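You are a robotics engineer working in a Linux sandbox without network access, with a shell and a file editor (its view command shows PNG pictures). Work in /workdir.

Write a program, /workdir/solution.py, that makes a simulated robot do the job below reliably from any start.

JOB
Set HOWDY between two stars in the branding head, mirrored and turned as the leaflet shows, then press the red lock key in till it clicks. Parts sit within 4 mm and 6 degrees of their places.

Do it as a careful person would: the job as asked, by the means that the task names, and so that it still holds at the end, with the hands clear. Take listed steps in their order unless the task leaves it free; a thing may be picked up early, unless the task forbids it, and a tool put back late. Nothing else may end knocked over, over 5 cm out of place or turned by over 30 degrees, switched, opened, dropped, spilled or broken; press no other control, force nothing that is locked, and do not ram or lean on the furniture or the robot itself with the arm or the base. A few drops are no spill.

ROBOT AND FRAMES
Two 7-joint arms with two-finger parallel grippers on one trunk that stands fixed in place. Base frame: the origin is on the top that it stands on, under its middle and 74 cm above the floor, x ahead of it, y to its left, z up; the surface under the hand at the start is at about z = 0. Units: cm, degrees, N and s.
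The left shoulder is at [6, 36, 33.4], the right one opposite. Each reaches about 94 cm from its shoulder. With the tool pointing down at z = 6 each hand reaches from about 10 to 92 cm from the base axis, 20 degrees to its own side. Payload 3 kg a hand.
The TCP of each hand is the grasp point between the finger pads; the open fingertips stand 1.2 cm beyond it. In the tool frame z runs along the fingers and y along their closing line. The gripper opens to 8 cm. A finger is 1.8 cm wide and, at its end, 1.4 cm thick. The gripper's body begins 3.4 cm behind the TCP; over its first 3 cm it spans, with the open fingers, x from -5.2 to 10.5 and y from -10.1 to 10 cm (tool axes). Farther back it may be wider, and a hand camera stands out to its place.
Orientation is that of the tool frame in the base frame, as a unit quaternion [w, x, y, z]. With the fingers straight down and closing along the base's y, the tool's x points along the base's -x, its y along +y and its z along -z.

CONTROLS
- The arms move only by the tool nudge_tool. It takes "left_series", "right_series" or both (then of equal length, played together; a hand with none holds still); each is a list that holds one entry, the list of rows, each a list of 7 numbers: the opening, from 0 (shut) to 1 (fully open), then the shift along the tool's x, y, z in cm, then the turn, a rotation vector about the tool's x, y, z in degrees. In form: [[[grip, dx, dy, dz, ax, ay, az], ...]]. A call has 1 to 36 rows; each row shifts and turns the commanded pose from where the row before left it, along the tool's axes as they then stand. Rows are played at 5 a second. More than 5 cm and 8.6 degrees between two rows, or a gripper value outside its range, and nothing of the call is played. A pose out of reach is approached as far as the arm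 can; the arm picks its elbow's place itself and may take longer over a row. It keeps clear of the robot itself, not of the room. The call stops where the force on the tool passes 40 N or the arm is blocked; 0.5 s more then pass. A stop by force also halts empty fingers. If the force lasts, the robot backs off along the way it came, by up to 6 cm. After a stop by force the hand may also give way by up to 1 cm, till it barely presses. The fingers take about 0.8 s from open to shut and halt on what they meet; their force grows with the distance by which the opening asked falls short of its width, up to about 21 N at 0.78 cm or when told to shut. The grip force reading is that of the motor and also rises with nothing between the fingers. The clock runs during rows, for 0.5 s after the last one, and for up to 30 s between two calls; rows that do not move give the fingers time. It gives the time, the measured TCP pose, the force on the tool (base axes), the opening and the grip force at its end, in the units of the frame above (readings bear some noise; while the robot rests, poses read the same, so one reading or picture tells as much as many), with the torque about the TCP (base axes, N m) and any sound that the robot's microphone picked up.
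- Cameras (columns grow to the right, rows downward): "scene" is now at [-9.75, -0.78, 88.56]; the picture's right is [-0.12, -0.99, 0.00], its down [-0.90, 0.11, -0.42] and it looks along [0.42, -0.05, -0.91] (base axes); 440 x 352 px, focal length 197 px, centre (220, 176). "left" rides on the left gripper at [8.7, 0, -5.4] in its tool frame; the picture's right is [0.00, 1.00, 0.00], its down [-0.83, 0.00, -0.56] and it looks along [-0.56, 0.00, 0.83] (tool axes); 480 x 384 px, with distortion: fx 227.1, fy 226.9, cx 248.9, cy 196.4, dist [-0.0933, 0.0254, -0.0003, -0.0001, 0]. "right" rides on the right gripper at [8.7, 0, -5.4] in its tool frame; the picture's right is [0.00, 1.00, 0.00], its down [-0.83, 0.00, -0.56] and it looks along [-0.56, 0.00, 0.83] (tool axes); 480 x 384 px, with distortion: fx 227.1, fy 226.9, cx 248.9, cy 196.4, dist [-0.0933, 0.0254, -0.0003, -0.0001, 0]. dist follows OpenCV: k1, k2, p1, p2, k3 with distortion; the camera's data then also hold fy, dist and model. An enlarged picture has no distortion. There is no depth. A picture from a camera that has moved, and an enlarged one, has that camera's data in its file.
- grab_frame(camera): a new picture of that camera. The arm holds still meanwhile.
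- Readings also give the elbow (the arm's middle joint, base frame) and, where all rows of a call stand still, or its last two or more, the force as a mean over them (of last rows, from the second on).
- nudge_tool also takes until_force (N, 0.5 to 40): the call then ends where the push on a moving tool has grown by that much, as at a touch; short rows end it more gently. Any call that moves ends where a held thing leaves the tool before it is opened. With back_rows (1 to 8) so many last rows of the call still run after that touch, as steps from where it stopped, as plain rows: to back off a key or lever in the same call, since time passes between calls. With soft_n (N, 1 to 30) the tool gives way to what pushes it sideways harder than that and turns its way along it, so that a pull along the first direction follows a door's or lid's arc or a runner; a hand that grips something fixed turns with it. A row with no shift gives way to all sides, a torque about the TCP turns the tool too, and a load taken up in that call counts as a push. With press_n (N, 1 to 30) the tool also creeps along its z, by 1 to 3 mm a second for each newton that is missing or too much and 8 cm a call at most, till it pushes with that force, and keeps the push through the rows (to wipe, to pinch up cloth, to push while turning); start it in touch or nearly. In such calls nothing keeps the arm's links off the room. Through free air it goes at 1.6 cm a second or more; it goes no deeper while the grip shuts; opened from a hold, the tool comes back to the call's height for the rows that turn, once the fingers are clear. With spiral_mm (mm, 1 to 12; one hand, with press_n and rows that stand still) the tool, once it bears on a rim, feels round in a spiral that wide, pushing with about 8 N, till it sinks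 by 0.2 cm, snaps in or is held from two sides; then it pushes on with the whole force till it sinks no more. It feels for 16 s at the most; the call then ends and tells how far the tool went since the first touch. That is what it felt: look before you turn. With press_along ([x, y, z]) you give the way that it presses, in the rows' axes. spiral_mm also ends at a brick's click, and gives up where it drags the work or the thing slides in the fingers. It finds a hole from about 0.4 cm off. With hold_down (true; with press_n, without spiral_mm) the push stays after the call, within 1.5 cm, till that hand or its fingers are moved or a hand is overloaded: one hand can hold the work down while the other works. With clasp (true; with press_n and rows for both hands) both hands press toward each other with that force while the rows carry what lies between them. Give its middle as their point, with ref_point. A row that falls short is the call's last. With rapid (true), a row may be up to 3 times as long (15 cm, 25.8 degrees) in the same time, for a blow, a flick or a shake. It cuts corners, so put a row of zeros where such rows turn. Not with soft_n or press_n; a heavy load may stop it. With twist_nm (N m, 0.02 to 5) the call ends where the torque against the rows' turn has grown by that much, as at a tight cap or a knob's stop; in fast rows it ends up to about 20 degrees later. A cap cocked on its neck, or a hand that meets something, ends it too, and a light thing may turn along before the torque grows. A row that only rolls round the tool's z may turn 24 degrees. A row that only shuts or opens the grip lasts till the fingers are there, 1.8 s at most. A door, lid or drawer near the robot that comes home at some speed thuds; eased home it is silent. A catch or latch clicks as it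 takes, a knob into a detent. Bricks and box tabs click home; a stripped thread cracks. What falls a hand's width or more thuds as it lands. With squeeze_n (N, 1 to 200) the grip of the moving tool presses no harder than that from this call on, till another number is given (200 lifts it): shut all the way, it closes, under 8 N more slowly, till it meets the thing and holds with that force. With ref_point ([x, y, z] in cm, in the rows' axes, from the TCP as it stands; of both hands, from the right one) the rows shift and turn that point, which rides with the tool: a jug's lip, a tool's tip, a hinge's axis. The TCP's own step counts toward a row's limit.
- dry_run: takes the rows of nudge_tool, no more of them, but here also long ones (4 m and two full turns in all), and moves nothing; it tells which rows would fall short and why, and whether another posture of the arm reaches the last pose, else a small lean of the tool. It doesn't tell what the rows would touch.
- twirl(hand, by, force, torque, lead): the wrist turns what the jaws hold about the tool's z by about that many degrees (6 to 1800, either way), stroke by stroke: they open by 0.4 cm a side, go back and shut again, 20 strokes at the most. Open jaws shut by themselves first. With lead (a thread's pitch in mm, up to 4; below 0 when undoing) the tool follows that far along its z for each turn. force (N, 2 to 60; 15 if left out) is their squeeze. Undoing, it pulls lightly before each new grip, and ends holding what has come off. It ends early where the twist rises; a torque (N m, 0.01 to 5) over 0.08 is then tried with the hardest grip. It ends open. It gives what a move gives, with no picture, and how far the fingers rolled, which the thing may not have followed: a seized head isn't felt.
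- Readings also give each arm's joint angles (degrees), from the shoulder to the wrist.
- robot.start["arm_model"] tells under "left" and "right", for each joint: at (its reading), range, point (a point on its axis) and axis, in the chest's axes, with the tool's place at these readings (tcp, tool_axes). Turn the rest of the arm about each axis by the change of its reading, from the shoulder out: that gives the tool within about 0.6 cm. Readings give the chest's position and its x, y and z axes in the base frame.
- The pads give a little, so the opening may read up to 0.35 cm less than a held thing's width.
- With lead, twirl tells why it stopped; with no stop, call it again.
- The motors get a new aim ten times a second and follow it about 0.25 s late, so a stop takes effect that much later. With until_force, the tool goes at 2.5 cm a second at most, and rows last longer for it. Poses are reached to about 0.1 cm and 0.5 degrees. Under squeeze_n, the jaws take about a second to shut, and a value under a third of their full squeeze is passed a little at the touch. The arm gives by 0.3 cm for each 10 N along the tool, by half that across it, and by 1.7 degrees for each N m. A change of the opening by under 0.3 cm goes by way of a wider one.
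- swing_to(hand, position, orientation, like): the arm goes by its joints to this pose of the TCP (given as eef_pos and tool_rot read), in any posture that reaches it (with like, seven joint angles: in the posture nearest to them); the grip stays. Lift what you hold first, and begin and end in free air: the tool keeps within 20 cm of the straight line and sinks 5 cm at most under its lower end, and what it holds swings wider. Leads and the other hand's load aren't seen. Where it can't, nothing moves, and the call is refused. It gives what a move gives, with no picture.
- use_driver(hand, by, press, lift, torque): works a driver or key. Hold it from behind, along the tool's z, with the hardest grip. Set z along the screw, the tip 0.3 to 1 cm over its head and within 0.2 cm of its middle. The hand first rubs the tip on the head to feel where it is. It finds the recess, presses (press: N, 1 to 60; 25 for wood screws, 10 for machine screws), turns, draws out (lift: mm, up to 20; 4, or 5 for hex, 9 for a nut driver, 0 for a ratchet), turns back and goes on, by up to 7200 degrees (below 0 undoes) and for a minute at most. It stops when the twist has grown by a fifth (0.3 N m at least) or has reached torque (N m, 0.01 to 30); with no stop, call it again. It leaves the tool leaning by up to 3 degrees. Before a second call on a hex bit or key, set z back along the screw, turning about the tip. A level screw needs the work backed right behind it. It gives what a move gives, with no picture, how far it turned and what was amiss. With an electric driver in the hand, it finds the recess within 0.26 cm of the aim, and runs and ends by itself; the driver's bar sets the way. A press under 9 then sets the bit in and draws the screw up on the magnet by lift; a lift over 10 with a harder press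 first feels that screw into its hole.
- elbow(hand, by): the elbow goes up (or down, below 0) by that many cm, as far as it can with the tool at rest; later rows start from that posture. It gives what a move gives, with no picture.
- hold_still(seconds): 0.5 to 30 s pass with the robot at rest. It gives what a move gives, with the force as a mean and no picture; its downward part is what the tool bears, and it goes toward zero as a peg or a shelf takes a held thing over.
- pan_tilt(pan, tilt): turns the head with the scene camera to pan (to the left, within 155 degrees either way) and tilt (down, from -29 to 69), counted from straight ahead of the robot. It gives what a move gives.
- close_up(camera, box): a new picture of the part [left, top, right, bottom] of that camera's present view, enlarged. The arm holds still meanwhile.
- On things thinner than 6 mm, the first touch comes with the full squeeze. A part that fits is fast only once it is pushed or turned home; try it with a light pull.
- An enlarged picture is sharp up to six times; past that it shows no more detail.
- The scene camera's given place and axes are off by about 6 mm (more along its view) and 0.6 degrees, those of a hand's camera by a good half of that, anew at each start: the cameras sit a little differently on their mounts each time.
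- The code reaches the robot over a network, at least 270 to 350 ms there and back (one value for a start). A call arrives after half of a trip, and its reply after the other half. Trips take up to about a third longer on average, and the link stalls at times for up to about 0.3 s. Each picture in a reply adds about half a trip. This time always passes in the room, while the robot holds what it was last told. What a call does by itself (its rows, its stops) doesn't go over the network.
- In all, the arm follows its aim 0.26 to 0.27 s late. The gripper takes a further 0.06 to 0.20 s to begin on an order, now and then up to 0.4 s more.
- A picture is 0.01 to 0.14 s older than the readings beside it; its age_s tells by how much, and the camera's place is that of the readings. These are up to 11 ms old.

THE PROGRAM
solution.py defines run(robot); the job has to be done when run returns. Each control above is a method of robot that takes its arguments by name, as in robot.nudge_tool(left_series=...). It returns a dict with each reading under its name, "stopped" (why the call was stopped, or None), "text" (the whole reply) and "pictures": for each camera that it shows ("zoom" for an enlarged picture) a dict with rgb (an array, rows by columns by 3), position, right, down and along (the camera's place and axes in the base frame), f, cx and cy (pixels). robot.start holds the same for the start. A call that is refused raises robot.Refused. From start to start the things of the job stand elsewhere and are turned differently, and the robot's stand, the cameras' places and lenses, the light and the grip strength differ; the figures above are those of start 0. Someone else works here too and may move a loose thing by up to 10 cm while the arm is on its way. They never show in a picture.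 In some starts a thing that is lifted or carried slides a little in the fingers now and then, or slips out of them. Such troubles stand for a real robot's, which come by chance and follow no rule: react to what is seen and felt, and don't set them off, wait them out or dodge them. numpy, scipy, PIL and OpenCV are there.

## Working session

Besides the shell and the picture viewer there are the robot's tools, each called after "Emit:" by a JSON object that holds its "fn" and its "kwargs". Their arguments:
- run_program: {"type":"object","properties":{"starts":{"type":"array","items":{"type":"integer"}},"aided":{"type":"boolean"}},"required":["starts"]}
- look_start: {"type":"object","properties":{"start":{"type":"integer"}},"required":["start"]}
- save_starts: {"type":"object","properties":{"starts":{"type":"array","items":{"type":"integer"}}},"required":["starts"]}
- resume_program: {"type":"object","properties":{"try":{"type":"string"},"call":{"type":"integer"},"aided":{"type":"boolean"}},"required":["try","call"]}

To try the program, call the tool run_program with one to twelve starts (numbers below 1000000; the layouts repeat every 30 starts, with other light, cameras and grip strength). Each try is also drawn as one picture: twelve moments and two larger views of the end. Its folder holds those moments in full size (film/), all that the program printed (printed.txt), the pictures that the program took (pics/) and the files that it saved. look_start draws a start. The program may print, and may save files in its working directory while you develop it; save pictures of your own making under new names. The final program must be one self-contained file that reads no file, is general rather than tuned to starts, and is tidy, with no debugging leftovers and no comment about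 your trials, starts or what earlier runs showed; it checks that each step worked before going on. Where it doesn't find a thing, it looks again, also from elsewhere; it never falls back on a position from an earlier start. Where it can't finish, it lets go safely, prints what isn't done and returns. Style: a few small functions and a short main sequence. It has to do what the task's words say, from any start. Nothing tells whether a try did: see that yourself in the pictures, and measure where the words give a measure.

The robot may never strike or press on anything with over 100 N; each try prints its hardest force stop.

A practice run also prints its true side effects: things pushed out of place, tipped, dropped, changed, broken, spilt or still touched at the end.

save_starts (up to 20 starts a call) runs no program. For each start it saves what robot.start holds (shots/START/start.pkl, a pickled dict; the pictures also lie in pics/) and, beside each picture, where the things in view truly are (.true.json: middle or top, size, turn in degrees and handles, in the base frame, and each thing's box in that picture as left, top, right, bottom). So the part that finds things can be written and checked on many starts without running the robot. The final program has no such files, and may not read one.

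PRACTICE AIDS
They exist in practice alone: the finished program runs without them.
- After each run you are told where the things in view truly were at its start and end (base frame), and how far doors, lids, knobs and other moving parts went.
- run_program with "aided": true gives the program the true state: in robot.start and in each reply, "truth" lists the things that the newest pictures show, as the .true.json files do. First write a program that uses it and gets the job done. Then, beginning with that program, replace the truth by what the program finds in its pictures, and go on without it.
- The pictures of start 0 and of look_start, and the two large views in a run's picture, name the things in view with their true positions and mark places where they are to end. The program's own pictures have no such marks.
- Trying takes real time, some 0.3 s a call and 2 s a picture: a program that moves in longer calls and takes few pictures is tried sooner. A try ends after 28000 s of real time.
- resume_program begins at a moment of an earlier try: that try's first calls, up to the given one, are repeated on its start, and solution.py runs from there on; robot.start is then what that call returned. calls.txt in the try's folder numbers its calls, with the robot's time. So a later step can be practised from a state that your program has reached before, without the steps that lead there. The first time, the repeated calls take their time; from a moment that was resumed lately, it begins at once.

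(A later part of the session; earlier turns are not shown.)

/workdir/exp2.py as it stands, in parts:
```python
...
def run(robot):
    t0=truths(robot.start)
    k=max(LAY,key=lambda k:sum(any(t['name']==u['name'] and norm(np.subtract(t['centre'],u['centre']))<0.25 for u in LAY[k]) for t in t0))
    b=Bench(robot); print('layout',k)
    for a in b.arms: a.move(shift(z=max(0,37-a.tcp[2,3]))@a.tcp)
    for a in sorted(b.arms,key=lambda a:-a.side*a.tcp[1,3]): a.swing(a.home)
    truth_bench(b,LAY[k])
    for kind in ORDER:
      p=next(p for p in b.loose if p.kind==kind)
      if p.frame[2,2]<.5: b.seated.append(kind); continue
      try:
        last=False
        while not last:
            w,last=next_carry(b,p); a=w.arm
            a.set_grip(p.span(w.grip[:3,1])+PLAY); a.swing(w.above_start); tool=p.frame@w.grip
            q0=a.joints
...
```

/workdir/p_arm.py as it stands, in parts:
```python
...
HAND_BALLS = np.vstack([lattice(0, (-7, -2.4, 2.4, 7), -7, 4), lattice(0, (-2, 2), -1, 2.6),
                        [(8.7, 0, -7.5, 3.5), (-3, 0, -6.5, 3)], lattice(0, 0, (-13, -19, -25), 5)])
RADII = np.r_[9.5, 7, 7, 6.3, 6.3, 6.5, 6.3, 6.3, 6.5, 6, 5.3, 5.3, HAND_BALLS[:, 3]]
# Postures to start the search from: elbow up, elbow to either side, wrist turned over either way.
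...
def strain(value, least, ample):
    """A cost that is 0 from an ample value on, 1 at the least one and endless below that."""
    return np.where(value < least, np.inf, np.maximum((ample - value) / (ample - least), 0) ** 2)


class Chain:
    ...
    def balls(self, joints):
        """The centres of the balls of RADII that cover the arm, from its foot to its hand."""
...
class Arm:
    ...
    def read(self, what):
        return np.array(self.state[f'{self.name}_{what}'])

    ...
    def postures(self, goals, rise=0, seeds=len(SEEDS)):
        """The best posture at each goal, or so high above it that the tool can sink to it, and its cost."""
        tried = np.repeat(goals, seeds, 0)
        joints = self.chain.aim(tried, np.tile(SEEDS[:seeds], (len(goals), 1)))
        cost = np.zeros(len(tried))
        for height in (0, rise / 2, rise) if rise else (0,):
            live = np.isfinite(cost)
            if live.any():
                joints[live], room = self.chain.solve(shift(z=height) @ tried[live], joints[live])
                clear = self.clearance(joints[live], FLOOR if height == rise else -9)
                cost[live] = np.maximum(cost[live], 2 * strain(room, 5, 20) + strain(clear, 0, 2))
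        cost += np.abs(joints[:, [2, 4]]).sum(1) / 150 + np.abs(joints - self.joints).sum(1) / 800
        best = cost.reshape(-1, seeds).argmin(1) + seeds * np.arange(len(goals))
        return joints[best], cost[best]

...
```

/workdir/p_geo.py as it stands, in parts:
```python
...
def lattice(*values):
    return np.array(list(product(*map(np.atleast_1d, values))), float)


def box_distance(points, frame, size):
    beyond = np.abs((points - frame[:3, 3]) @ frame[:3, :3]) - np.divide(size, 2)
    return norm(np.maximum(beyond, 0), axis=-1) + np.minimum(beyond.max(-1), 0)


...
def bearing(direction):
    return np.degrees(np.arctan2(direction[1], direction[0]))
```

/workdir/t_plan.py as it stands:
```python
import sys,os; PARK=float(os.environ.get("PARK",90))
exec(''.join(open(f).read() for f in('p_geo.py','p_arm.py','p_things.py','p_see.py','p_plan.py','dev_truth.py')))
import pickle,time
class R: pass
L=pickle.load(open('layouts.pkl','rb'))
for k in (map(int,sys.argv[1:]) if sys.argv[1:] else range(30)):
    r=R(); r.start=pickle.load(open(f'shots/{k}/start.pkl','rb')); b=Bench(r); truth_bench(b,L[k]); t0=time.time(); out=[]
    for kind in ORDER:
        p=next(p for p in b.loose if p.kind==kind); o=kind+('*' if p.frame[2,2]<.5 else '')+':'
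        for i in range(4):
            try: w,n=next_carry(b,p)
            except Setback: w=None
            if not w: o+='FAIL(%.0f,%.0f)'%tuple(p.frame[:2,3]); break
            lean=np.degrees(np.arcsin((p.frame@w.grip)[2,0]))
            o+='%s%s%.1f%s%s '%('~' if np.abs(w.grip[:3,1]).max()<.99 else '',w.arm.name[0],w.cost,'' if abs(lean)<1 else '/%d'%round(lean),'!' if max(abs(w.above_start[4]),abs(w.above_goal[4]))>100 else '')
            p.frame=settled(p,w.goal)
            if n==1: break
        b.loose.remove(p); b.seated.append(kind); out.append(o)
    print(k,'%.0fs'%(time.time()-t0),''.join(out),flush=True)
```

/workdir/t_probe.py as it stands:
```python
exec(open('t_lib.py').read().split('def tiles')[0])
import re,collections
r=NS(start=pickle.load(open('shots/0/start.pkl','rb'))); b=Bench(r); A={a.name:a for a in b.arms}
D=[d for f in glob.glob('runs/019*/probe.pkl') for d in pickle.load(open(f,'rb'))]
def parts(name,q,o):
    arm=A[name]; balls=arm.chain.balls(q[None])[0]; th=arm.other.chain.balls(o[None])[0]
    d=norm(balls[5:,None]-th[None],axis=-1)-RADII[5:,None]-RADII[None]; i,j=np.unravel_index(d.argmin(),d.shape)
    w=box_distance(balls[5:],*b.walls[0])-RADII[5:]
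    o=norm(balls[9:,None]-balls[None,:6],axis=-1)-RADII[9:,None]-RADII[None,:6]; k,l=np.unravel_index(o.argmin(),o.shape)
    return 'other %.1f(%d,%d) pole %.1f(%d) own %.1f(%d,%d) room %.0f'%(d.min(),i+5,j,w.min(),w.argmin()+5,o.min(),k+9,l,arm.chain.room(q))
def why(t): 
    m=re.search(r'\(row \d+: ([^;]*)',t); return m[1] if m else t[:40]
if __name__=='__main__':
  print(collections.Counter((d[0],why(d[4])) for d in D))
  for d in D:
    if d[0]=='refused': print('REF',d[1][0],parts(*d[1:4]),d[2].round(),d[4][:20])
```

```bash
cd /workdir && cat > t_x.py <<'E'
exec(open('t_probe.py').read().split("if __name__")[0])
for w in ("the arm would meet the robot's body",'the arm would meet the other arm'):
  print(w)
  for d in D:
    if d[0]=='end' and why(d[4])==w: print('  ',d[1][0],parts(*d[1:4]),d[2].round(),'%.1f'%d[5],(d[6] or '')[:30])
print('closest ok')
O=[]
for d in D:
    if d[0] in('ok','end') and (d[0]=='ok' or d[5]<.5):
        s=parts(*d[1:4]); v=[float(x) for x in re.findall(r' (-?[\d.]+)\(',s)]; O.append((v,s,d[0]))
for k in range(3):
    for v,s,t in sorted(O,key=lambda o:o[0][k])[:9]: print('  ',t,s)
    print()
E
python3 t_x.py | cut -c1-160
```

```text
the arm would meet the robot's body
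   r other 0.0(12,2) pole 8.2(6) own 30.8(9,5) room 47 [  42.   52.   42.   84.  -18.   75. -134.] 10.3 
   r other 1.6(19,2) pole 2.8(10) own 24.6(9,5) room 50 [ 39.  33.  40. 118. -16.  16. -26.] 11.0 
   r other 1.1(12,2) pole -0.3(6) own 29.6(9,5) room 36 [  68.   52.    6.   88.  -31.    3. -154.] 10.5 
   l other 14.7(18,0) pole -6.0(15) own 18.7(11,4) room 19 [  14.   27.   67.  147.  -56.   44. -190.] 3.5 
   r other -1.3(12,2) pole 1.4(9) own 28.1(9,5) room 61 [  62.   24.   17.  113.   21.   54. -122.] 6.3 
   r other 12.4(10,5) pole -6.6(12) own 18.1(22,3) room 26 [ 45.  12.  47. 140. 138.   6.  21.] 2.1 
   r other 44.9(6,6) pole 14.7(6) own -0.7(15,2) room 1 [-39. -22.   9. 171. 163. -27.  84.] 3.6 
   r other 49.8(5,5) pole 19.8(5) own 1.5(12,2) room 8 [  58.   12. -106.  161. -153.  -25. -108.] 6.1 
   r other 11.0(22,5) pole -7.5(15) own 13.5(18,3) room 30 [-27.  16. 108. 144.   1.  83.  24.] 3.6 
   l other 2.5(12,1) pole 1.9(7) own 29.8(9,5) room 12 [ 60.  30.  17. 114. -70.  34. 107.] 6.7 
   l other 23.5(16,0) pole -4.5(15) own 7.6(9,4) room 16 [ 40.  10.  39. 158. 134.  29.   7.] 1.2 
   l other 3.8(12,1) pole 0.1(7) own 24.7(9,5) room 45 [ 65.  32.  14. 116.  22.  12. -50.] 5.6 
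   l other 2.0(17,1) pole 9.6(7) own 28.7(9,5) room 54 [ 36.  46.  46. 107. -12.  33. -69.] 8.7 
   l other 50.9(5,5) pole 20.9(5) own -0.9(15,2) room 6 [ -41.   -9.  -16.  168. -157.  -24. -123.] 7.5 
   l other 2.4(18,1) pole 4.4(7) own 28.7(9,5) room 19 [ 49.  36.  29. 112. -27.  40. 100.] 9.9 
   l other 8.0(22,5) pole -7.8(12) own 19.5(9,5) room 31 [ 77.  -2.   9. 143.  -4.  63.  -6.] 2.3 
   l other 18.0(18,2) pole -6.4(15) own 13.1(9,5) room 10 [  74.   -5.    9.  164.    2.   21. -185.] 5.4 
   r other 21.6(6,5) pole -2.3(6) own 1.1(15,2) room 4 [  98.   65.  -92.  164. -146.  -28.   62.] 6.9 
   r other 1.3(12,2) pole 1.4(6) own 22.8(9,5) room 44 [  64.   30.    7.  118.  -46.   11. -126.] 7.0 
   r other 10.4(22,2) pole -6.1(9) own 22.4(9,5) room 40 [ 74.  17.   9. 134.   8.  78.   9.] 2.3 
   r other 1.3(10,4) pole -3.7(6) own 31.6(9,5) room 6 [ 74.  44.   2.  98.  37.  22. 113.] 1.3 
   r other 0.6(15,2) pole 5.1(9) own 25.7(9,5) room 47 [ 46.  38.  31. 112. -22.  14. -12.] 10.1 
   r other -2.3(18,2) pole -0.9(9) own 27.9(9,5) room 8 [ 76.  25.   5. 118.  37.  20. 112.] 9.0 
   r other 2.3(12,1) pole 2.9(6) own 29.6(9,5) room 31 [  59.   52.   12.   83. -133.    7.  -55.] 9.4 
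   r other 41.3(11,5) pole 14.4(8) own 2.4(18,1) room 4 [  48.   -8.   -2.  170.  143.  -11. -111.] 5.7 
   l other 50.6(5,5) pole 20.6(5) own -0.1(12,2) room 4 [ -92.   -7.  -11.  170. -148.  -20.   55.] 7.2 
   l other 3.2(19,1) pole -1.5(7) own 27.7(9,5) room 61 [ 68.  38.  10. 105.   9.  34. -79.] 3.1 
   l other 36.9(9,5) pole 8.0(10) own 3.2(15,1) room 9 [ 54.   4.  -5. 165. 138. -17. -39.] 11.9 
   l other 15.8(12,2) pole -7.5(18) own 15.0(9,5) room 16 [ 76.  -1.   8. 158.  -0.  22.  74.] 3.4 
the arm would meet the other arm
   l other 0.7(22,5) pole 3.5(7) own 30.7(9,5) room 64 [ 58.  25.  20. 110. -72.  48. -66.] 8.4 
   l other 2.1(21,3) pole 4.8(7) own 32.9(9,5) room 50 [ 50.  49.  32.  85. -29.  54. -76.] 12.0 
   l other 0.9(12,2) pole 2.5(7) own 27.4(9,5) room 68 [ 59.  28.  20. 106.  12.  63.  47.] 10.2 
   l other 1.0(12,2) pole 6.0(7) own 29.9(9,5) room 65 [ 43.  34.  38. 105. -27.  50.  25.] 11.2 
   r other 0.1(22,4) pole 3.2(9) own 26.0(9,5) room 59 [ 40.  40.  45. 107. -34.  93.   4.] 11.5 
   r other 1.2(18,4) pole 3.5(6) own 32.4(9,5) room 57 [54. 35. 16. 90. 30. 69. 62.] 10.5 
   r other -2.5(15,2) pole 1.1(6) own 33.1(9,5) room 59 [60. 40. 15. 83. 28. 91. 44.] 8.3 
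   r other -3.1(12,2) pole 3.1(6) own 27.1(9,5) room 35 [  55.   37.   18.   96. -122.    2.  -71.] 8.3 
   r other -2.8(15,2) pole 1.9(6) own 22.8(9,5) room 38 [ 66.  26.   9. 115. -62.  19.  81.] 7.6 
   r other 1.7(22,4) pole 4.4(6) own 30.3(9,5) room 48 [  52.   51.   30.   84.  -29.   53. -125.] 11.5 
   r other -1.8(12,2) pole 1.9(9) own 28.4(9,5) room 59 [  56.   23.   23.  115.   35.   56. -123.] 1.5 
   r other -1.5(15,2) pole 7.1(6) own 28.5(9,5) room 55 [ 42.  44.  40.  98. -18.  29. -34.] 8.8 
   l other 1.0(22,5) pole 4.2(7) own 30.3(9,5) room 22 [ 53.  26.  24. 110. -61.  40.  98.] 11.0 
   l other 0.3(22,2) pole 3.1(7) own 30.5(9,5) room 59 [ 51.  40.  35. 107. -49.  85. -17.] 11.6 
   l other 1.7(22,3) pole 4.4(7) own 29.0(9,5) room 63 [ 48.  36.  34. 110. -29.  43. -40.] 11.9 
   r other 2.0(18,4) pole -2.0(6) own 31.0(9,5) room 6 [ 74.  36.  -1.  95.  16.  44. 113.] 5.2 
   r other -2.0(15,2) pole 1.7(9) own 24.7(9,5) room 60 [ 41.  30.  40. 114. -28.  45.  56.] 8.2 
   r other 1.5(22,4) pole 3.3(9) own 24.1(9,5) room 64 [ 44.  30.  37. 110. -61.  78. -41.] 11.5 
   r other 0.2(15,4) pole 1.4(6) own 33.8(9,5) room 56 [ 61.  43.  11.  72.  20. 100.  37.] 8.5 
   r other 0.9(10,4) pole 4.9(6) own 32.6(9,5) room 22 [51. 54. 32. 92. 41.  4. 97.] 12.0 
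   r other -0.2(18,4) pole 3.6(6) own 32.1(9,5) room 47 [53. 39. 20. 93. 33. 53. 72.] 7.5 
   r other -1.9(15,2) pole 3.5(6) own 28.9(9,5) room 54 [ 53.  45.  26.  92. -31.  24.  12.] 9.9 
   r other -1.2(12,2) pole 1.7(6) own 29.3(9,5) room 68 [  60.   31.   17.  106.   19.   64. -136.] 2.9 
   r other 0.2(18,4) pole 5.5(9) own 28.1(9,5) room 34 [  31.   34.   55.   97.  -29.   77. -175.] 4.8 
   l other 1.2(22,3) pole 8.1(18) own 31.2(9,5) room 52 [ 38.  48.  48.  93. -14. 102.  29.] 7.4 
   l other -0.6(18,3) pole 9.0(7) own 33.1(9,5) room 43 [40. 56. 48. 73. -5. 83. 63.] 8.7 
closest ok
   end other -0.7(15,2) pole 7.6(6) own 33.3(9,5) room 24
   ok other 0.1(12,2) pole 3.2(6) own 27.1(9,5) room 30
   end other 0.1(22,5) pole -3.8(9) own 24.1(9,5) room 14
   ok other 0.2(18,4) pole 0.2(9) own 27.5(9,5) room 9
   ok other 0.2(15,2) pole 4.4(6) own 29.0(9,5) room 54
   end other 0.3(12,2) pole -4.2(9) own 25.5(9,5) room 53
   ok other 0.6(22,4) pole 3.2(9) own 25.8(9,5) room 59
   ok other 0.7(22,2) pole 3.2(7) own 30.3(9,5) room 60
   ok other 0.9(15,2) pole 2.2(6) own 32.6(9,5) room 62

   end other 8.1(10,4) pole -12.0(8) own 23.5(22,3) room 18
   end other 10.6(22,5) pole -10.2(10) own 18.1(9,4) room 23
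   end other 11.1(10,5) pole -9.8(22) own 22.7(9,5) room 30
   end other 16.8(10,5) pole -9.5(22) own 17.6(11,3) room 20
   end other 12.5(12,2) pole -9.3(9) own 17.3(9,4) room 2
   end other 10.5(22,5) pole -9.1(10) own 16.8(9,5) room 32
   end other 8.8(12,2) pole -8.8(22) own 14.6(9,4) room 33
   end other 8.7(12,2) pole -8.6(22) own 13.1(9,3) room 31
   end other 3.4(12,2) pole -8.6(10) own 19.3(9,5) room 46

   end other 46.0(11,5) pole 19.8(8) own -0.6(18,2) room 4
   ok other 34.5(7,7) pole 3.9(7) own 1.4(22,3) room 7
   ok other 44.5(18,5) pole 17.9(12) own 1.5(21,3) room 5
   ok other 54.1(6,6) pole 23.9(6) own 1.5(18,2) room 8
   ok other 40.7(11,5) pole 16.6(8) own 2.4(18,2) room 8
   ok other 50.1(5,5) pole 20.1(5) own 2.4(12,2) room 8
   end other 46.3(6,6) pole 16.2(6) own 2.7(12,3) room 0
   ok other 52.1(10,5) pole 25.3(7) own 3.0(21,3) room 6
   ok other 33.4(16,0) pole 4.6(12) own 3.1(22,3) room 6
```

```bash
cd /workdir && ls runs/017_start135/film | head -20; cat > t_x.py <<'E'
exec(open('t_probe.py').read().split("if __name__")[0])
for d in D:
    if d[0]=='refused' and 'swing_to' in d[4]:
        s=parts(*d[1:4]); v=[float(x) for x in re.findall(r' (-?[\d.]+)\(',s)]
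        if min(v[0],v[2])>3.5: print(d[1][0],'goal',d[2].round(),s,'\n     at',d[5].round(),parts(d[1],d[5],d[3]))
E
python3 t_x.py | cut -c1-160
```

```text
00_0s.png
01_53s.png
02_109s.png
03_234s.png
04_372s.png
05_573s.png
06_827s.png
07_1034s.png
08_1283s.png
09_1664s.png
10_2062s.png
11_2476s.png
r goal [ 37.  19.  39. 143.  53.   7.  83.] other 11.5(18,2) pole 1.3(10) own 22.6(9,5) room 31 
     at [  42.   54.   42.   81.  -18.   76. -135.] other 1.4(12,2) pole 8.3(6) own 31.1(9,5) room 45
l goal [ 72.  -1. -23. 156. -78.  13. 105.] other 27.6(22,5) pole 9.4(22) own 17.7(11,3) room 14 
     at [-33. -32.  -3. 148. -83.  -2. -69.] other 44.0(7,7) pole 13.9(7) own 22.1(9,5) room 26
l goal [  74.   41.  -98.  167. -104.   -6.   -8.] other 35.1(7,5) pole 11.2(7) own 5.2(22,3) room 7 
     at [ 28.  23. -75. 158. -77.  10.  -6.] other 49.7(5,5) pole 20.2(5) own 12.3(11,3) room 16
r goal [ 67.  12.   0. 140.  -0.  28. -12.] other 17.6(15,2) pole 2.6(9) own 20.1(9,5) room 34 
     at [-10. -33.   7. 139.  99.  -3.  70.] other 45.3(6,6) pole 14.9(6) own 24.5(9,5) room 30
l goal [ -42.   25.   95.  165.  -57.   30. -200.] other 25.4(18,2) pole 3.3(15) own 8.1(11,4) room 9 
     at [  2.  27.  62. 139. -41.  33. -94.] other 15.5(15,1) pole 11.6(19) own 23.1(9,5) room 35
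l goal [  51.   56.   36.   67.  -41.   97. -195.] other 3.6(22,3) pole 4.7(7) own 34.9(9,5) room 14 
     at [  62.    8.    1.  118.  -61.   52. -104.] other 9.4(22,5) pole 6.9(8) own 28.8(9,5) room 56
l goal [ 51.  60.  35.  60. -23.  77.  43.] other 6.2(18,3) pole 5.4(7) own 34.7(9,5) room 39 
     at [50. 35. 21. 96. -7. 79. 27.] other 11.0(12,3) pole 4.9(7) own 30.2(9,5) room 64
l goal [112. -19. -67. 166. -99.  26. 113.] other 30.4(12,2) pole 5.9(22) own 8.0(11,3) room 6 
     at [ 88.  -5. -37. 153. -51.  31.  93.] other 24.8(22,5) pole 13.1(8) own 18.0(11,3) room 21
l goal [  55.   33.   16.   97.   30.   52. -103.] other 6.6(19,3) pole 3.5(7) own 28.0(9,5) room 66 
     at [ -20.  -26.  -16.  168. -148.  -25.  -79.] other 48.5(7,7) pole 18.4(7) own 7.5(22,3) room 6
```

View /workdir/runs/017_start135/film.png

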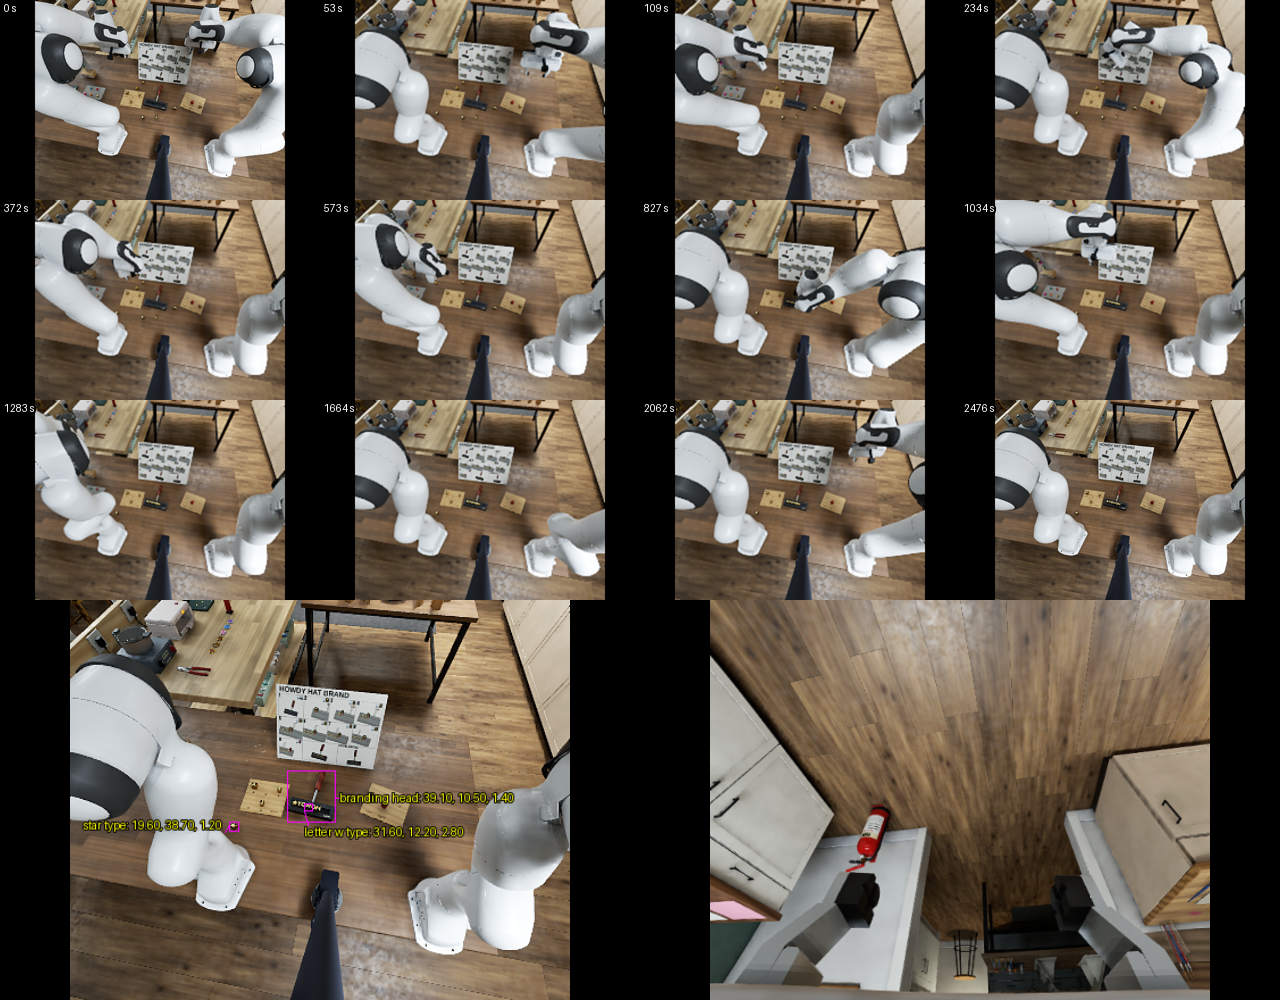

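```bash
cd /workdir && awk '$1>600 && $1<1050' runs/017_start123/log.txt | grep -v best_fit | cut -c1-170 | head -75
```

```text
  608 PLAN O right cost 1.9 last True [31.34 14.24  2.75] lean -12 grip [ 0.66 -0.    1.49] [  31.   25.   39.  125.  -23.   50. -174.]
  613    relocate s 1.09 [0.05 0.   0.  ] [ 0.   0.  -0.3] #43
  617    relocate s 0.99 [-0.07 -0.    0.  ] [0.  0.  0.1] #44
  624      grip 1.94
  632    head_in s 0.80 [0.13 0.05 0.  ] [0.  0.  0.2] #45
  632    in_hand s 0.97 [-0.15 -0.03 -0.08] [ 0.   0.4 -0. ] #46
  641    in_hand s 0.95 [-0.05 -0.01 -0.  ] [ 0.   0.6 -0. ] #47
  649      move right {'until_force': 8} step 0.2 left [ 0.02 -0.05  0.04] F [ 0.3  0.5 -0.9] None 
  653      move right {'until_force': 2.5} step 0.06 left [ 0.02  0.24 -0.01] F [ 0.3 -0.7 -0.2] stopped in row 17 (right hand): the forc 
  657    is_seated s 1.18 [ 0.14 -0.01  0.1 ] [0.  0.  0.2] #48
  663 PLAN H right cost 1.5 last True [31.36 12.41  2.75] lean -0 grip [-0.4  -0.    1.33] [ 39.  30.  33. 118. -26.  39.  60.]
  671    relocate s 1.10 [0.01 0.01 0.  ] [ 0.   0.  -0.3] #50
  676    relocate s 1.05 [0.04 0.03 0.  ] [0. 0. 0.] #51
  682      grip 1.92
  687    head_in s 0.85 [0.1  0.05 0.  ] [0.  0.  0.1] #52
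  687    in_hand s 0.92 [ 0.14  0.03 -0.13] [ 0.   0.1 -0. ] #53
  697    in_hand s 0.91 [ 0.02  0.   -0.  ] [ 0.  -0.4 -0. ] #54
  708      move right {'until_force': 8} step 0.2 left [ 0.02  0.06 -0.12] F [ 0.   0.9 -1.7] None 
  710      move right {'until_force': 2.5} step 0.06 left [-0.04  0.62  0.04] F [-2.2 -0.3  0.5] stopped in row 8 (right hand): the force 
  714    is_seated s 1.10 [-0.39  0.01 -0.24] [0.  0.  0.6] #55
  714 SETBACK the H does not sit in its slot
  775    head_in s 0.74 [0.05 0.13 0.  ] [ 0.   0.  -1.1] #56
  775    is_seated s 0.67 [-0.05  0.04 -0.01] [0.  0.  0.2] #57
  775    is_seated s 0.75 [-0.03  0.03 -0.03] [0.  0.  0.6] #58
  775    is_seated s 0.80 [-0.03  0.01 -0.06] [ 0.   0.  -0.6] #59
  775    is_seated s 0.79 [-0.01  0.03 -0.05] [0.  0.  0.1] #60
  775    is_seated s 0.85 [ 0.08  0.01 -0.04] [ 0.   0.  -0.3] #61
  775    is_seated s 0.85 [ 0.52  0.02 -0.06] [ 0.  0. -0.] #62
  797 parts [('L', 30.2, 40.4, 1), ('A', 37.6, 45.7, 1), ('star', 12.2, 48.4, 1), ('H', 31.2, 12.2, 1), ('E', 37.5, 35.1, 1), ('key', 26.3, -7.9, 1)] seated 5 head [31.38
  806 PLAN H right cost 1.0 last True [31.43 12.33  2.75] lean -0 grip [-0.4   0.    1.33] [ 62.  17.   0. 130.  -0.  33. -30.]
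  812    relocate s 1.09 [-0.01  0.02  0.  ] [0.  0.  0.1] #65
  821    relocate s 0.99 [ 0.05 -0.02  0.  ] [0.  0.  0.1] #66
  828      grip 1.94
  832    head_in s 0.84 [ 0.02 -0.01  0.  ] [ 0.   0.  -0.1] #67
  832    in_hand s 0.92 [ 0.19  0.02 -0.09] [ 0.  -0.8 -0. ] #68
  839    in_hand s 0.91 [-0.03  0.02  0.08] [-0. -0. -0.] #69
  845      move right {'until_force': 8} step 0.2 left [ 0.06  0.04 -0.06] F [ 0.1 -0.2 -0.9] None 
  847      move right {'until_force': 2.5} step 0.06 left [-0.03  0.95 -0.04] F [-0.1 -0.5 -1.6] stopped in row 3 (right hand): the force 
  851    is_seated s 0.60 [ 0.11  0.01 -0.09] [0.  0.  0.6] #70
  870 PLAN star left cost 5.7 last False [18.   10.25  1.15] lean 44 grip [0.85 0.   1.16] [-132.  -54.   91.  168.   47.   85.  -42.]
  889    relocate s 1.23 [0.06 0.01 0.  ] [ 0.   0.  -0.3] #72
  896    relocate s 1.22 [0.04 0.02 0.  ] [ 0.   0.  -0.1] #73
  906      grip 1.94
  926      move left {'until_force': 2.5} step 0.2 left [ 0.03 -0.09 -0.49] F [ 0.  -0.3  0.6] stopped in row 14 (left hand): the force 
  939 PLAN star left cost 2.9 last True [31.46 10.38  2.75] lean 25 grip [ 0.52 -0.    1.6 ] [ 75.  -5.  -6. 161. -12.  49. -11.]
  948    relocate s 1.14 [0.04 0.01 0.  ] [ 0.   0.  -0.3] #75
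  954    relocate s 1.13 [0.02 0.   0.  ] [0.  0.  0.2] #76
  960      grip 1.92
  964    head_in s 0.73 [-0.18 -0.01  0.  ] [ 0.   0.  -0.4] #77
  964    in_hand s 1.02 [-0.01 -0.04 -0.01] [-0.  -1.4 -0. ] #78
  972    in_hand s 1.01 [0.03 0.02 0.03] [0.  0.7 0. ] #79
  977      move left {'until_force': 8} step 0.2 left [ 0.05  0.04 -2.26] F [-1.  -0.5  0.4] stopped in row 5 (left hand): the force  
  979    in_hand s 1.00 [ 0.01  0.02 -0.02] [ 0.  -0.2  0. ] #80
  983    in_hand s 1.01 [-0.03 -0.04  0.02] [0.  0.3 0. ] #81
  987      move left {'until_force': 8} step 0.2 left [ 0.04  0.02 -2.26] F [-0.2 -0.4  0.7] stopped in row 6 (left hand): the force  
  989    in_hand s 1.01 [ 0.01  0.02 -0.03] [-0. -0. -0.] #82
  996    in_hand s 1.00 [-0.   -0.04  0.03] [-0. -0. -0.] #83
 1000      move left {'until_force': 8} step 0.2 left [-0.04 -0.03 -2.24] F [-0.8  0.2  0.8] stopped in row 5 (left hand): the force  
 1002    in_hand s 1.01 [-0.01  0.02 -0.01] [ 0.   0.3 -0. ] #84
 1009    in_hand s 1.00 [-0.01 -0.02  0.03] [0. 0. 0.] #85
 1018      move left {'until_force': 8} step 0.2 left [-0.05  0.04 -2.23] F [ 0.1 -1.1  0.3] stopped in row 5 (left hand): the force  
 1019    in_hand s 1.01 [ 0.01  0.03 -0.05] [ 0.   0.6 -0. ] #86
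 1022    in_hand s 0.99 [ 0.   -0.02  0.05] [ 0.  -0.1  0. ] #87
 1029      move left {'until_force': 8} step 0.2 left [-0.07  0.01 -2.24] F [-0.4 -0.7  0.9] stopped in row 5 (left hand): the force  
 1031 SETBACK the star does not go into the channel
 1041      move left {'until_force': 2.5} step 0.2 left [-0.04  0.02 -0.58] F [-0.7 -0.2  0.3] stopped in row 14 (left hand): the force 
```

```bash
cd /workdir && awk '$1>195 && $1<245 || $1>505 && $1<540 || $1>690 && $1<820' runs/017_start117/log.txt | cut -c1-170 | head -60
```

```text
  215    relocate s 1.17 [-0.09  0.01  0.  ] [0.  0.  0.2] #10
  223    relocate s 1.13 [-0.04 -0.01  0.  ] [ 0.   0.  -0.1] #11
  234      grip 1.96
  237      move right {} step 1.5 left [ 0.16  0.04 -0.2 ] F [-0.2 -0.1  0.2] stopped in row 8 (right hand): the held  
  240    head_in s 0.88 [-0.   -0.07  0.  ] [0.  0.  0.2] #12
  240 SETBACK the star slipped out of the fingers
  510    best_fit 2 1 D s 1.04 [45.19 28.75  1.15] [0. 0. 1.] 142 #34
  510 PLAN D right cost 1.1 last True [32.3  13.7   2.75] lean -0 grip [ 0.4  -0.    1.33] [59. 53.  0. 70.  0. 57. 97.]
  514    relocate s 1.12 [0.02 0.02 0.  ] [ 0.   0.  -0.6] #35
  520    relocate s 1.06 [-0.06  0.    0.  ] [0. 0. 0.] #36
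  530      grip 1.96
  532      move right {} step 1.5 left [-0.07 -0.06  0.05] F [-0.1 -0.2  0.9] stopped in row 8 (right hand): the held  
  537    head_in s 0.84 [ 0.04 -0.    0.  ] [ 0.  0. -0.] #37
  537 SETBACK the D slipped out of the fingers
  700    relocate s 1.12 [0.1  0.01 0.  ] [ 0.   0.  -0.6] #48
  706    relocate s 1.06 [-0.06 -0.04  0.  ] [0.  0.  0.2] #49
  715      grip 1.96
  723    head_in s 0.85 [ 0.06 -0.02  0.  ] [ 0.  0. -0.] #50
  723    in_hand s 0.95 [-0.13  0.03 -0.09] [0.  0.1 0. ] #51
  733    in_hand s 0.89 [-0.1  -0.03 -0.  ] [0.  0.2 0. ] #52
  744      move right {'until_force': 8} step 0.2 left [0.03 0.04 0.13] F [-0.3 -0.1 -0.6] None 
  746      move right {'until_force': 2.5} step 0.06 left [ 0.1   0.52 -0.05] F [ 0.2 -0.2 -0.2] stopped in row 10 (right hand): the forc 
  750    is_seated s 1.14 [ 0.35 -0.05 -0.09] [0.  0.  0.3] #53
  750 SETBACK the D does not sit in its slot
  813    head_in s 0.81 [-0.11 -0.24  0.  ] [0. 0. 1.] #54
  813    is_seated s 0.70 [ 0.05 -0.02  0.12] [0.  0.  0.8] #55
  813    is_seated s 0.80 [ 0.1  -0.01  0.1 ] [0.  0.  0.5] #56
  813    is_seated s 0.71 [ 0.35 -0.01 -0.08] [ 0.   0.  -3.1] #57
  813    is_seated s 0.24 [ 0.04 -0.2  -0.05] [ 0.   0.  -0.8] #58
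```

```bash
cd /workdir && cat > t_x.py <<'E'
exec(open('t_probe.py').read().split("if __name__")[0])
np.set_printoptions(precision=1,suppress=True,linewidth=170)
def dist(d):
    arm=A[d[1]]; balls=arm.chain.balls(d[2][None])[0]; th=arm.other.chain.balls(d[3][None])[0]
    w=(box_distance(balls[5:],*b.walls[0])-RADII[5:]).min()
    o=norm(balls[5:,None]-th[None,:6],axis=-1); own=norm(balls[5:,None]-balls[None,:6],axis=-1); own[:4]=99
    return np.minimum(o,own),w,o.min()<own.min()
B=[dist(d) for d in D if d[0]=='end' and 'meet' in why(d[4])]; B=[x for x in B if x[1]>-3.5]
OK=[dist(d) for d in D if d[0]=='ok' or d[0]=='end' and d[5]<.5]
RF=[dist(d) for d in D if d[0]=='refused' and 'swing_to' in d[4]]
B,OK,RF=[np.array([x[0] for x in S]) for S in (B,OK,RF)]
def cl(S,r): return (S-r[5:,None]-r[None,:6]).min((1,2))
sym=np.arange(23); sym[4]=3; sym[7]=6; sym[15]=12; sym[14]=13; sym[17]=16
def res(x):
    r=RADII+x[sym]; return np.r_[cl(B,r),np.minimum(cl(OK,r),0),.35*x]
x=least_squares(res,np.zeros(23),loss='soft_l1').x; r=RADII+x[sym]
print(RADII);print(r); print('B',np.sort(cl(B,r)));print('OK',np.sort(cl(OK,r))[:40]);print('RF',np.sort(cl(RF,r)))
E
python3 t_x.py | cut -c1-200; python3 - <<'E'
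import cv2,numpy as np
I=[cv2.resize(cv2.imread(f'/workdir/shots/{k}/pics/000_scene.png'),(264,211)) for k in range(30)]
cv2.imwrite('/workdir/pics/a.png',np.vstack([np.hstack(I[i:i+6]) for i in range(0,30,6)]))
E
```

```text
[9.5 7.  7.  6.3 6.3 6.5 6.3 6.3 6.5 6.  5.3 5.3 4.  4.  4.  4.  2.6 2.6 3.5 3.  5.  5.  5. ]
[ 9.5 10.1  5.4  6.6  6.6  6.3  6.3  6.3  6.5  6.   6.4  5.3  3.8  4.   4.   3.8  2.3  2.3  2.9  3.   5.   5.   5.9]
B [-1.3 -1.1 -1.1 -1.  -1.  -0.9 -0.9 -0.7 -0.6 -0.5 -0.5 -0.4 -0.4 -0.3 -0.3 -0.2 -0.1 -0.1 -0.1 -0.  -0.  -0.   0.   0.   0.   0.1  0.1  0.3  0.3  0.3  0.3  0.4  0.4
  0.4  0.4  0.5  0.8  0.8  0.9  1.   1.   1.1  1.4  1.4  1.5  2.2]
OK [-0.6 -0.6 -0.4 -0.1 -0.  -0.   0.   0.2  0.3  0.4  0.4  0.4  0.6  0.6  0.6  0.7  0.8  0.9  0.9  1.   1.1  1.1  1.1  1.2  1.2  1.2  1.4  1.5  1.5  1.7  1.8  1.8  1.9
  1.9  2.   2.   2.   2.1  2.1  2.1]
RF [-2.2 -1.3 -1.1 -1.  -0.9 -0.9 -0.5 -0.5 -0.5 -0.3 -0.3 -0.2 -0.   0.   0.1  0.2  0.2  0.4  0.5  0.7  1.   1.   1.6  1.7  2.1  2.4  2.4  4.   6.3  6.5  7.6  7.7 11.
 15.6 17.4]
```

View /workdir/pics/a.png

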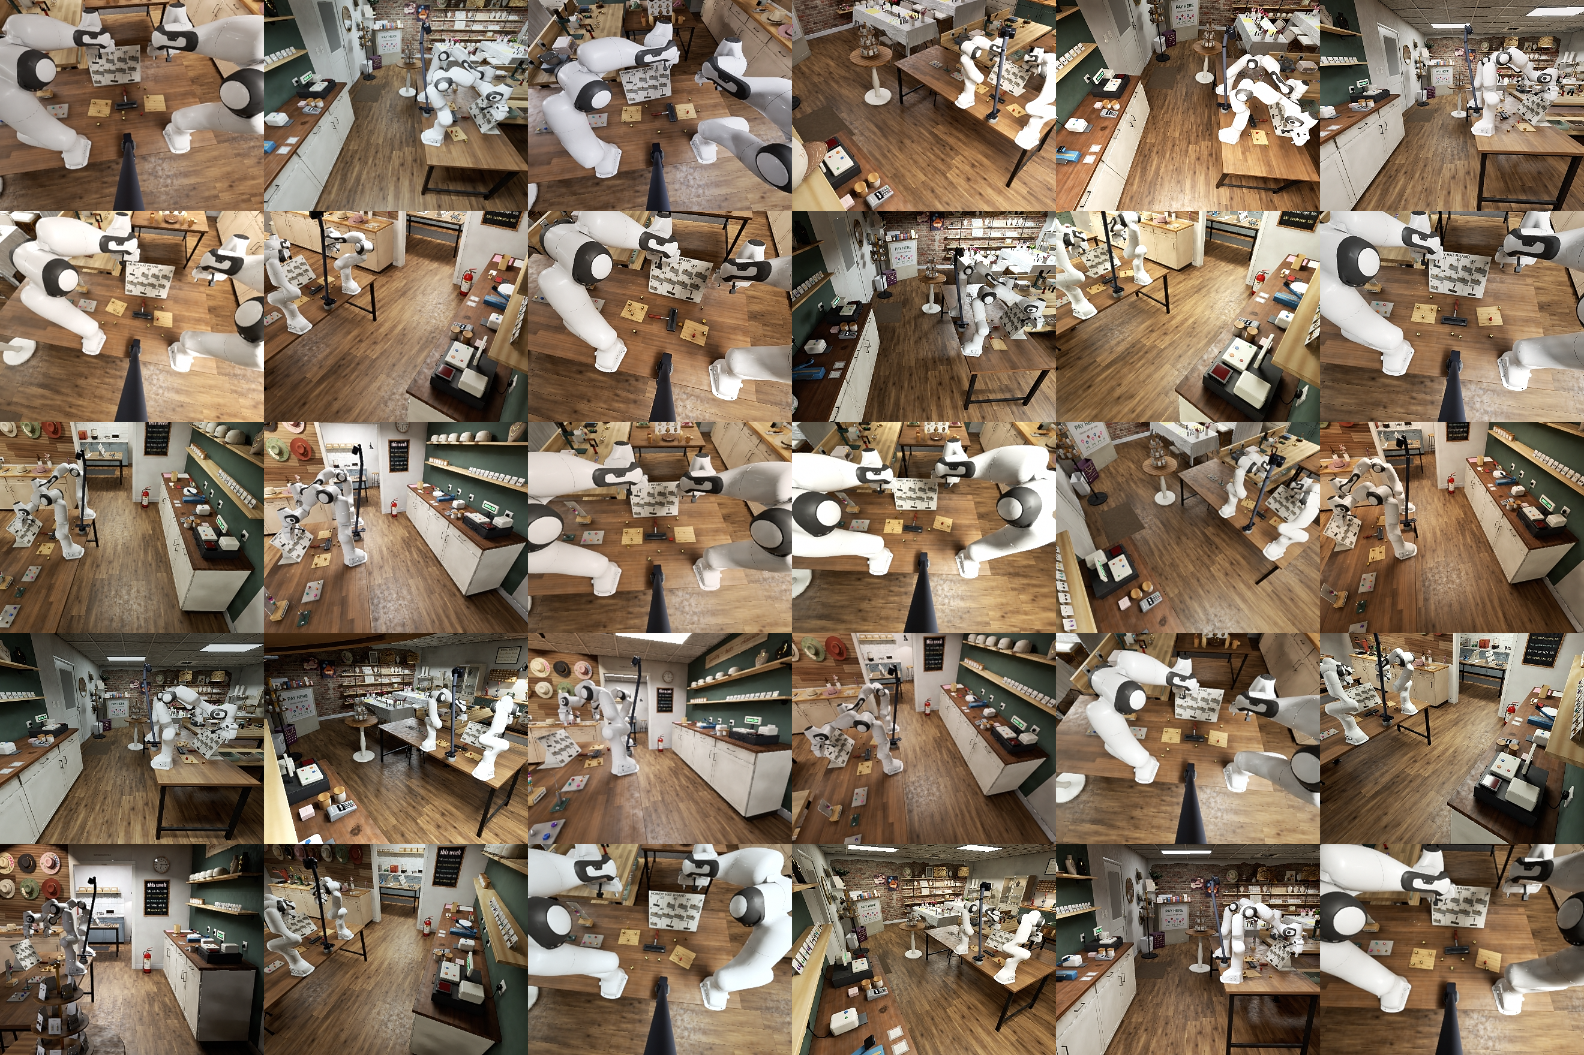

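```bash
cd /workdir && mkdir -p bak1 && cp p_*.py bak1/ && python3 - <<'E'
s=open('p_arm.py').read()
s=s.replace("[(8.7, 0, -7.5, 3.5), (-3, 0, -6.5, 3)], lattice(0, 0, (-13, -19, -25), 5)])","[(8.7, 0, -7.5, 3.5), (-3, 0, -6.5, 3), (0, 0, -13, 5), (0, 0, -19, 5), (0, 0, -25, 5.8)]])")
s=s.replace("np.r_[9.5, 7, 7, 6.3, 6.3, 6.5, 6.3, 6.3, 6.5, 6, 5.3, 5.3,","np.r_[10, 11, 6.8, 7.6, 7.6, 6.8, 6.3, 6.3, 6.5, 6, 6.2, 5.3,")
s=s.replace("strain(clear, 0, 2))","strain(clear, 0, 2.5))")
open('p_arm.py','w').write(s)
s=open('t_plan.py').read()
s=s.replace("            try: w,n","""            for a in b.arms:
                be={'0':0,'A':np.clip(bearing(p.middle-a.chain.points[0]),-55,55)}.get(MODE)
                if be is not None: a.home=np.array([be*np.sign(a.chain.axes[0,2]),-20,(100*a.side-be)*np.sign(a.chain.axes[2,2]),125,0,70,0])
            try: w,n""").replace('PARK=float(os.environ.get("PARK",90))','MODE=os.environ.get("MODE")')
open('t_plan.py','w').write(s)
E
export OMP_NUM_THREADS=1; (MODE=x python3 t_plan.py 3 6 9 12 15 16 27 28 > o_x.txt; MODE=0 python3 t_plan.py 3 6 9 12 >o_0.txt ) & (MODE=A python3 t_plan.py 3 6 9 12 15 16 27 28 > o_A.txt; MODE=0 python3 t_plan.py 15 16 27 28 >o_1.txt); wait; cat o_x.txt; echo; cat o_0.txt o_1.txt; echo; cat o_A.txt
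```

```text
3 46s star:l2.4/-12 r1.2 Y:l1.0 r2.1 D:~r5.3/44 r1.5 W:r2.0/12 O:r2.2 H:r1.5 star:l4.4/50 l2.0/12 key:l1.4 
6 17s star:l0.9 Y:l1.4 l1.5 D:r1.8 W:l1.6 O:l1.5/12 H:r2.6/-12 star:r3.1/-32 r1.4 key:l1.3 
9 25s star:r1.0 Y:l2.3 D:r2.7/50 r1.9/12 W:l2.3 O*:l0.7 r2.4/-32 r2.2 H:l1.2 star:l3.2/-32 r2.0/12 key:l1.5 
12 26s star:l2.3/25 Y:l1.1 l1.9 D:r2.2/44 l2.3 W:r1.9/12 O:r2.2 H:l3.6/-32 r2.5/-12 star:r1.1 key:l1.0 
15 38s star:FAIL(20,39)Y:r2.9 D*:l0.6 l2.2/-32 l2.8/12 W:r2.3 O:l2.2/12 H:r1.9 star:r2.4/12 key:l1.0 
16 32s star:FAIL(15,44)Y:r1.8 D:r1.0 r2.0 W:r1.8/12 O:r1.8 H:r1.2 star:r1.4 key:l1.2 
27 13s star:r2.6/44 l2.7/25 Y:r2.3 D:r1.5 W:l2.7/12 O:r1.9 H:l1.9 star:l1.1 key:l1.1 
28 31s star*:r2.4/-32 r2.5/25 Y:l1.2 l1.8 D:r1.7 W:r1.3/12 O:l1.7/12 H:r1.1 star*:FAIL(16,-30)key:l2.0/12 

3 34s star:l2.4/-12 r1.2 Y:l1.0 r2.1 D:~r4.3/-25 r1.5 W:r2.0/12 O:r2.2 H:r1.5 star:l4.4/50 l2.0/12 key:l1.4 
6 17s star:l0.9 Y:l1.7/-12 l2.6 D:r1.8 W:l1.6 O:l1.5/12 H:r2.6/-12 star:r3.1/-32 r1.4 key:l1.3 
9 21s star:r1.0 Y:l2.3 D:r2.7/50 r1.9/12 W:l2.3 O*:l0.7 r2.4/-32 r2.2 H:l1.2 star:l3.2/-32 r2.0/12 key:l1.5 
12 20s star:l2.3/25 Y:l1.5/-12 l2.0 D:r2.2/44 l2.3 W:r1.9/12 O:r2.2 H:l3.6/-32 r2.5/-12 star:r1.1 key:l1.0 
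15 28s star:~r5.3/-32 l2.4/25 Y:r2.9 D*:l0.6 l2.2/-32 l2.8/12 W:r2.3 O:l2.2/12 H:r1.9 star:r2.4/12 key:l1.0 
16 33s star:FAIL(15,44)Y:r1.8 D:r1.0 r2.0 W:r1.8/12 O:r1.8 H:r1.2 star:r1.4 key:l1.2 
27 11s star:r2.6/44 l2.7/25 Y:r2.3 D:r1.5 W:l2.7/12 O:r1.9 H:l1.9 star:l1.1 key:l1.1 
28 27s star*:r2.4/-32 r2.5/25 Y:l1.6/-12 r1.4 D:r1.7 W:r1.3/12 O:l1.7/12 H:r1.1 star*:FAIL(16,-30)key:l2.0/12 

3 37s star:l2.4/-12 r1.2 Y:l1.0 r2.1 D:~r4.6/38 r1.5 W:r2.0/12 O:r2.2 H:r1.5 star:l4.4/50 l2.0/12 key:l1.4 
6 17s star:l0.9 Y:l1.4 l1.5 D:r1.8 W:l1.6 O:l1.5/12 H:r2.6/-12 star:r3.0/-32 r1.4 key:l1.3 
9 24s star:r1.0 Y:l2.3 D:r2.7/50 r1.9/12 W:l2.3 O*:l0.7 r2.4/-32 r2.2 H:l1.2 star:l3.2/-32 r2.0/12 key:l1.5 
12 26s star:l2.3/25 Y:l1.1 l1.9 D:r2.2/44 l2.3 W:r1.9/12 O:r2.2 H:l3.6/-32 r2.5/-12 star:r1.1 key:l1.0 
15 31s star:~r5.4/-32 l2.4/25 Y:r2.9 D*:l0.6 l2.2/-32 l2.8/12 W:r2.3 O:l2.2/12 H:r1.9 star:r2.4/12 key:l1.0 
16 33s star:FAIL(15,44)Y:r1.8 D:r1.0 r2.0 W:r1.8/12 O:r1.8 H:r1.2 star:r1.4 key:l1.2 
27 11s star:r2.6/44 l2.7/25 Y:r2.3 D:r1.5 W:l2.7/12 O:r1.9 H:l1.9 star:l1.1 key:l1.1 
28 33s star*:r2.4/-32 r2.5/25 Y:l1.2 l1.8 D:r1.7 W:r1.3/12 O:l1.7/12 H:r1.1 star*:FAIL(16,-30)key:l2.0/12 
```

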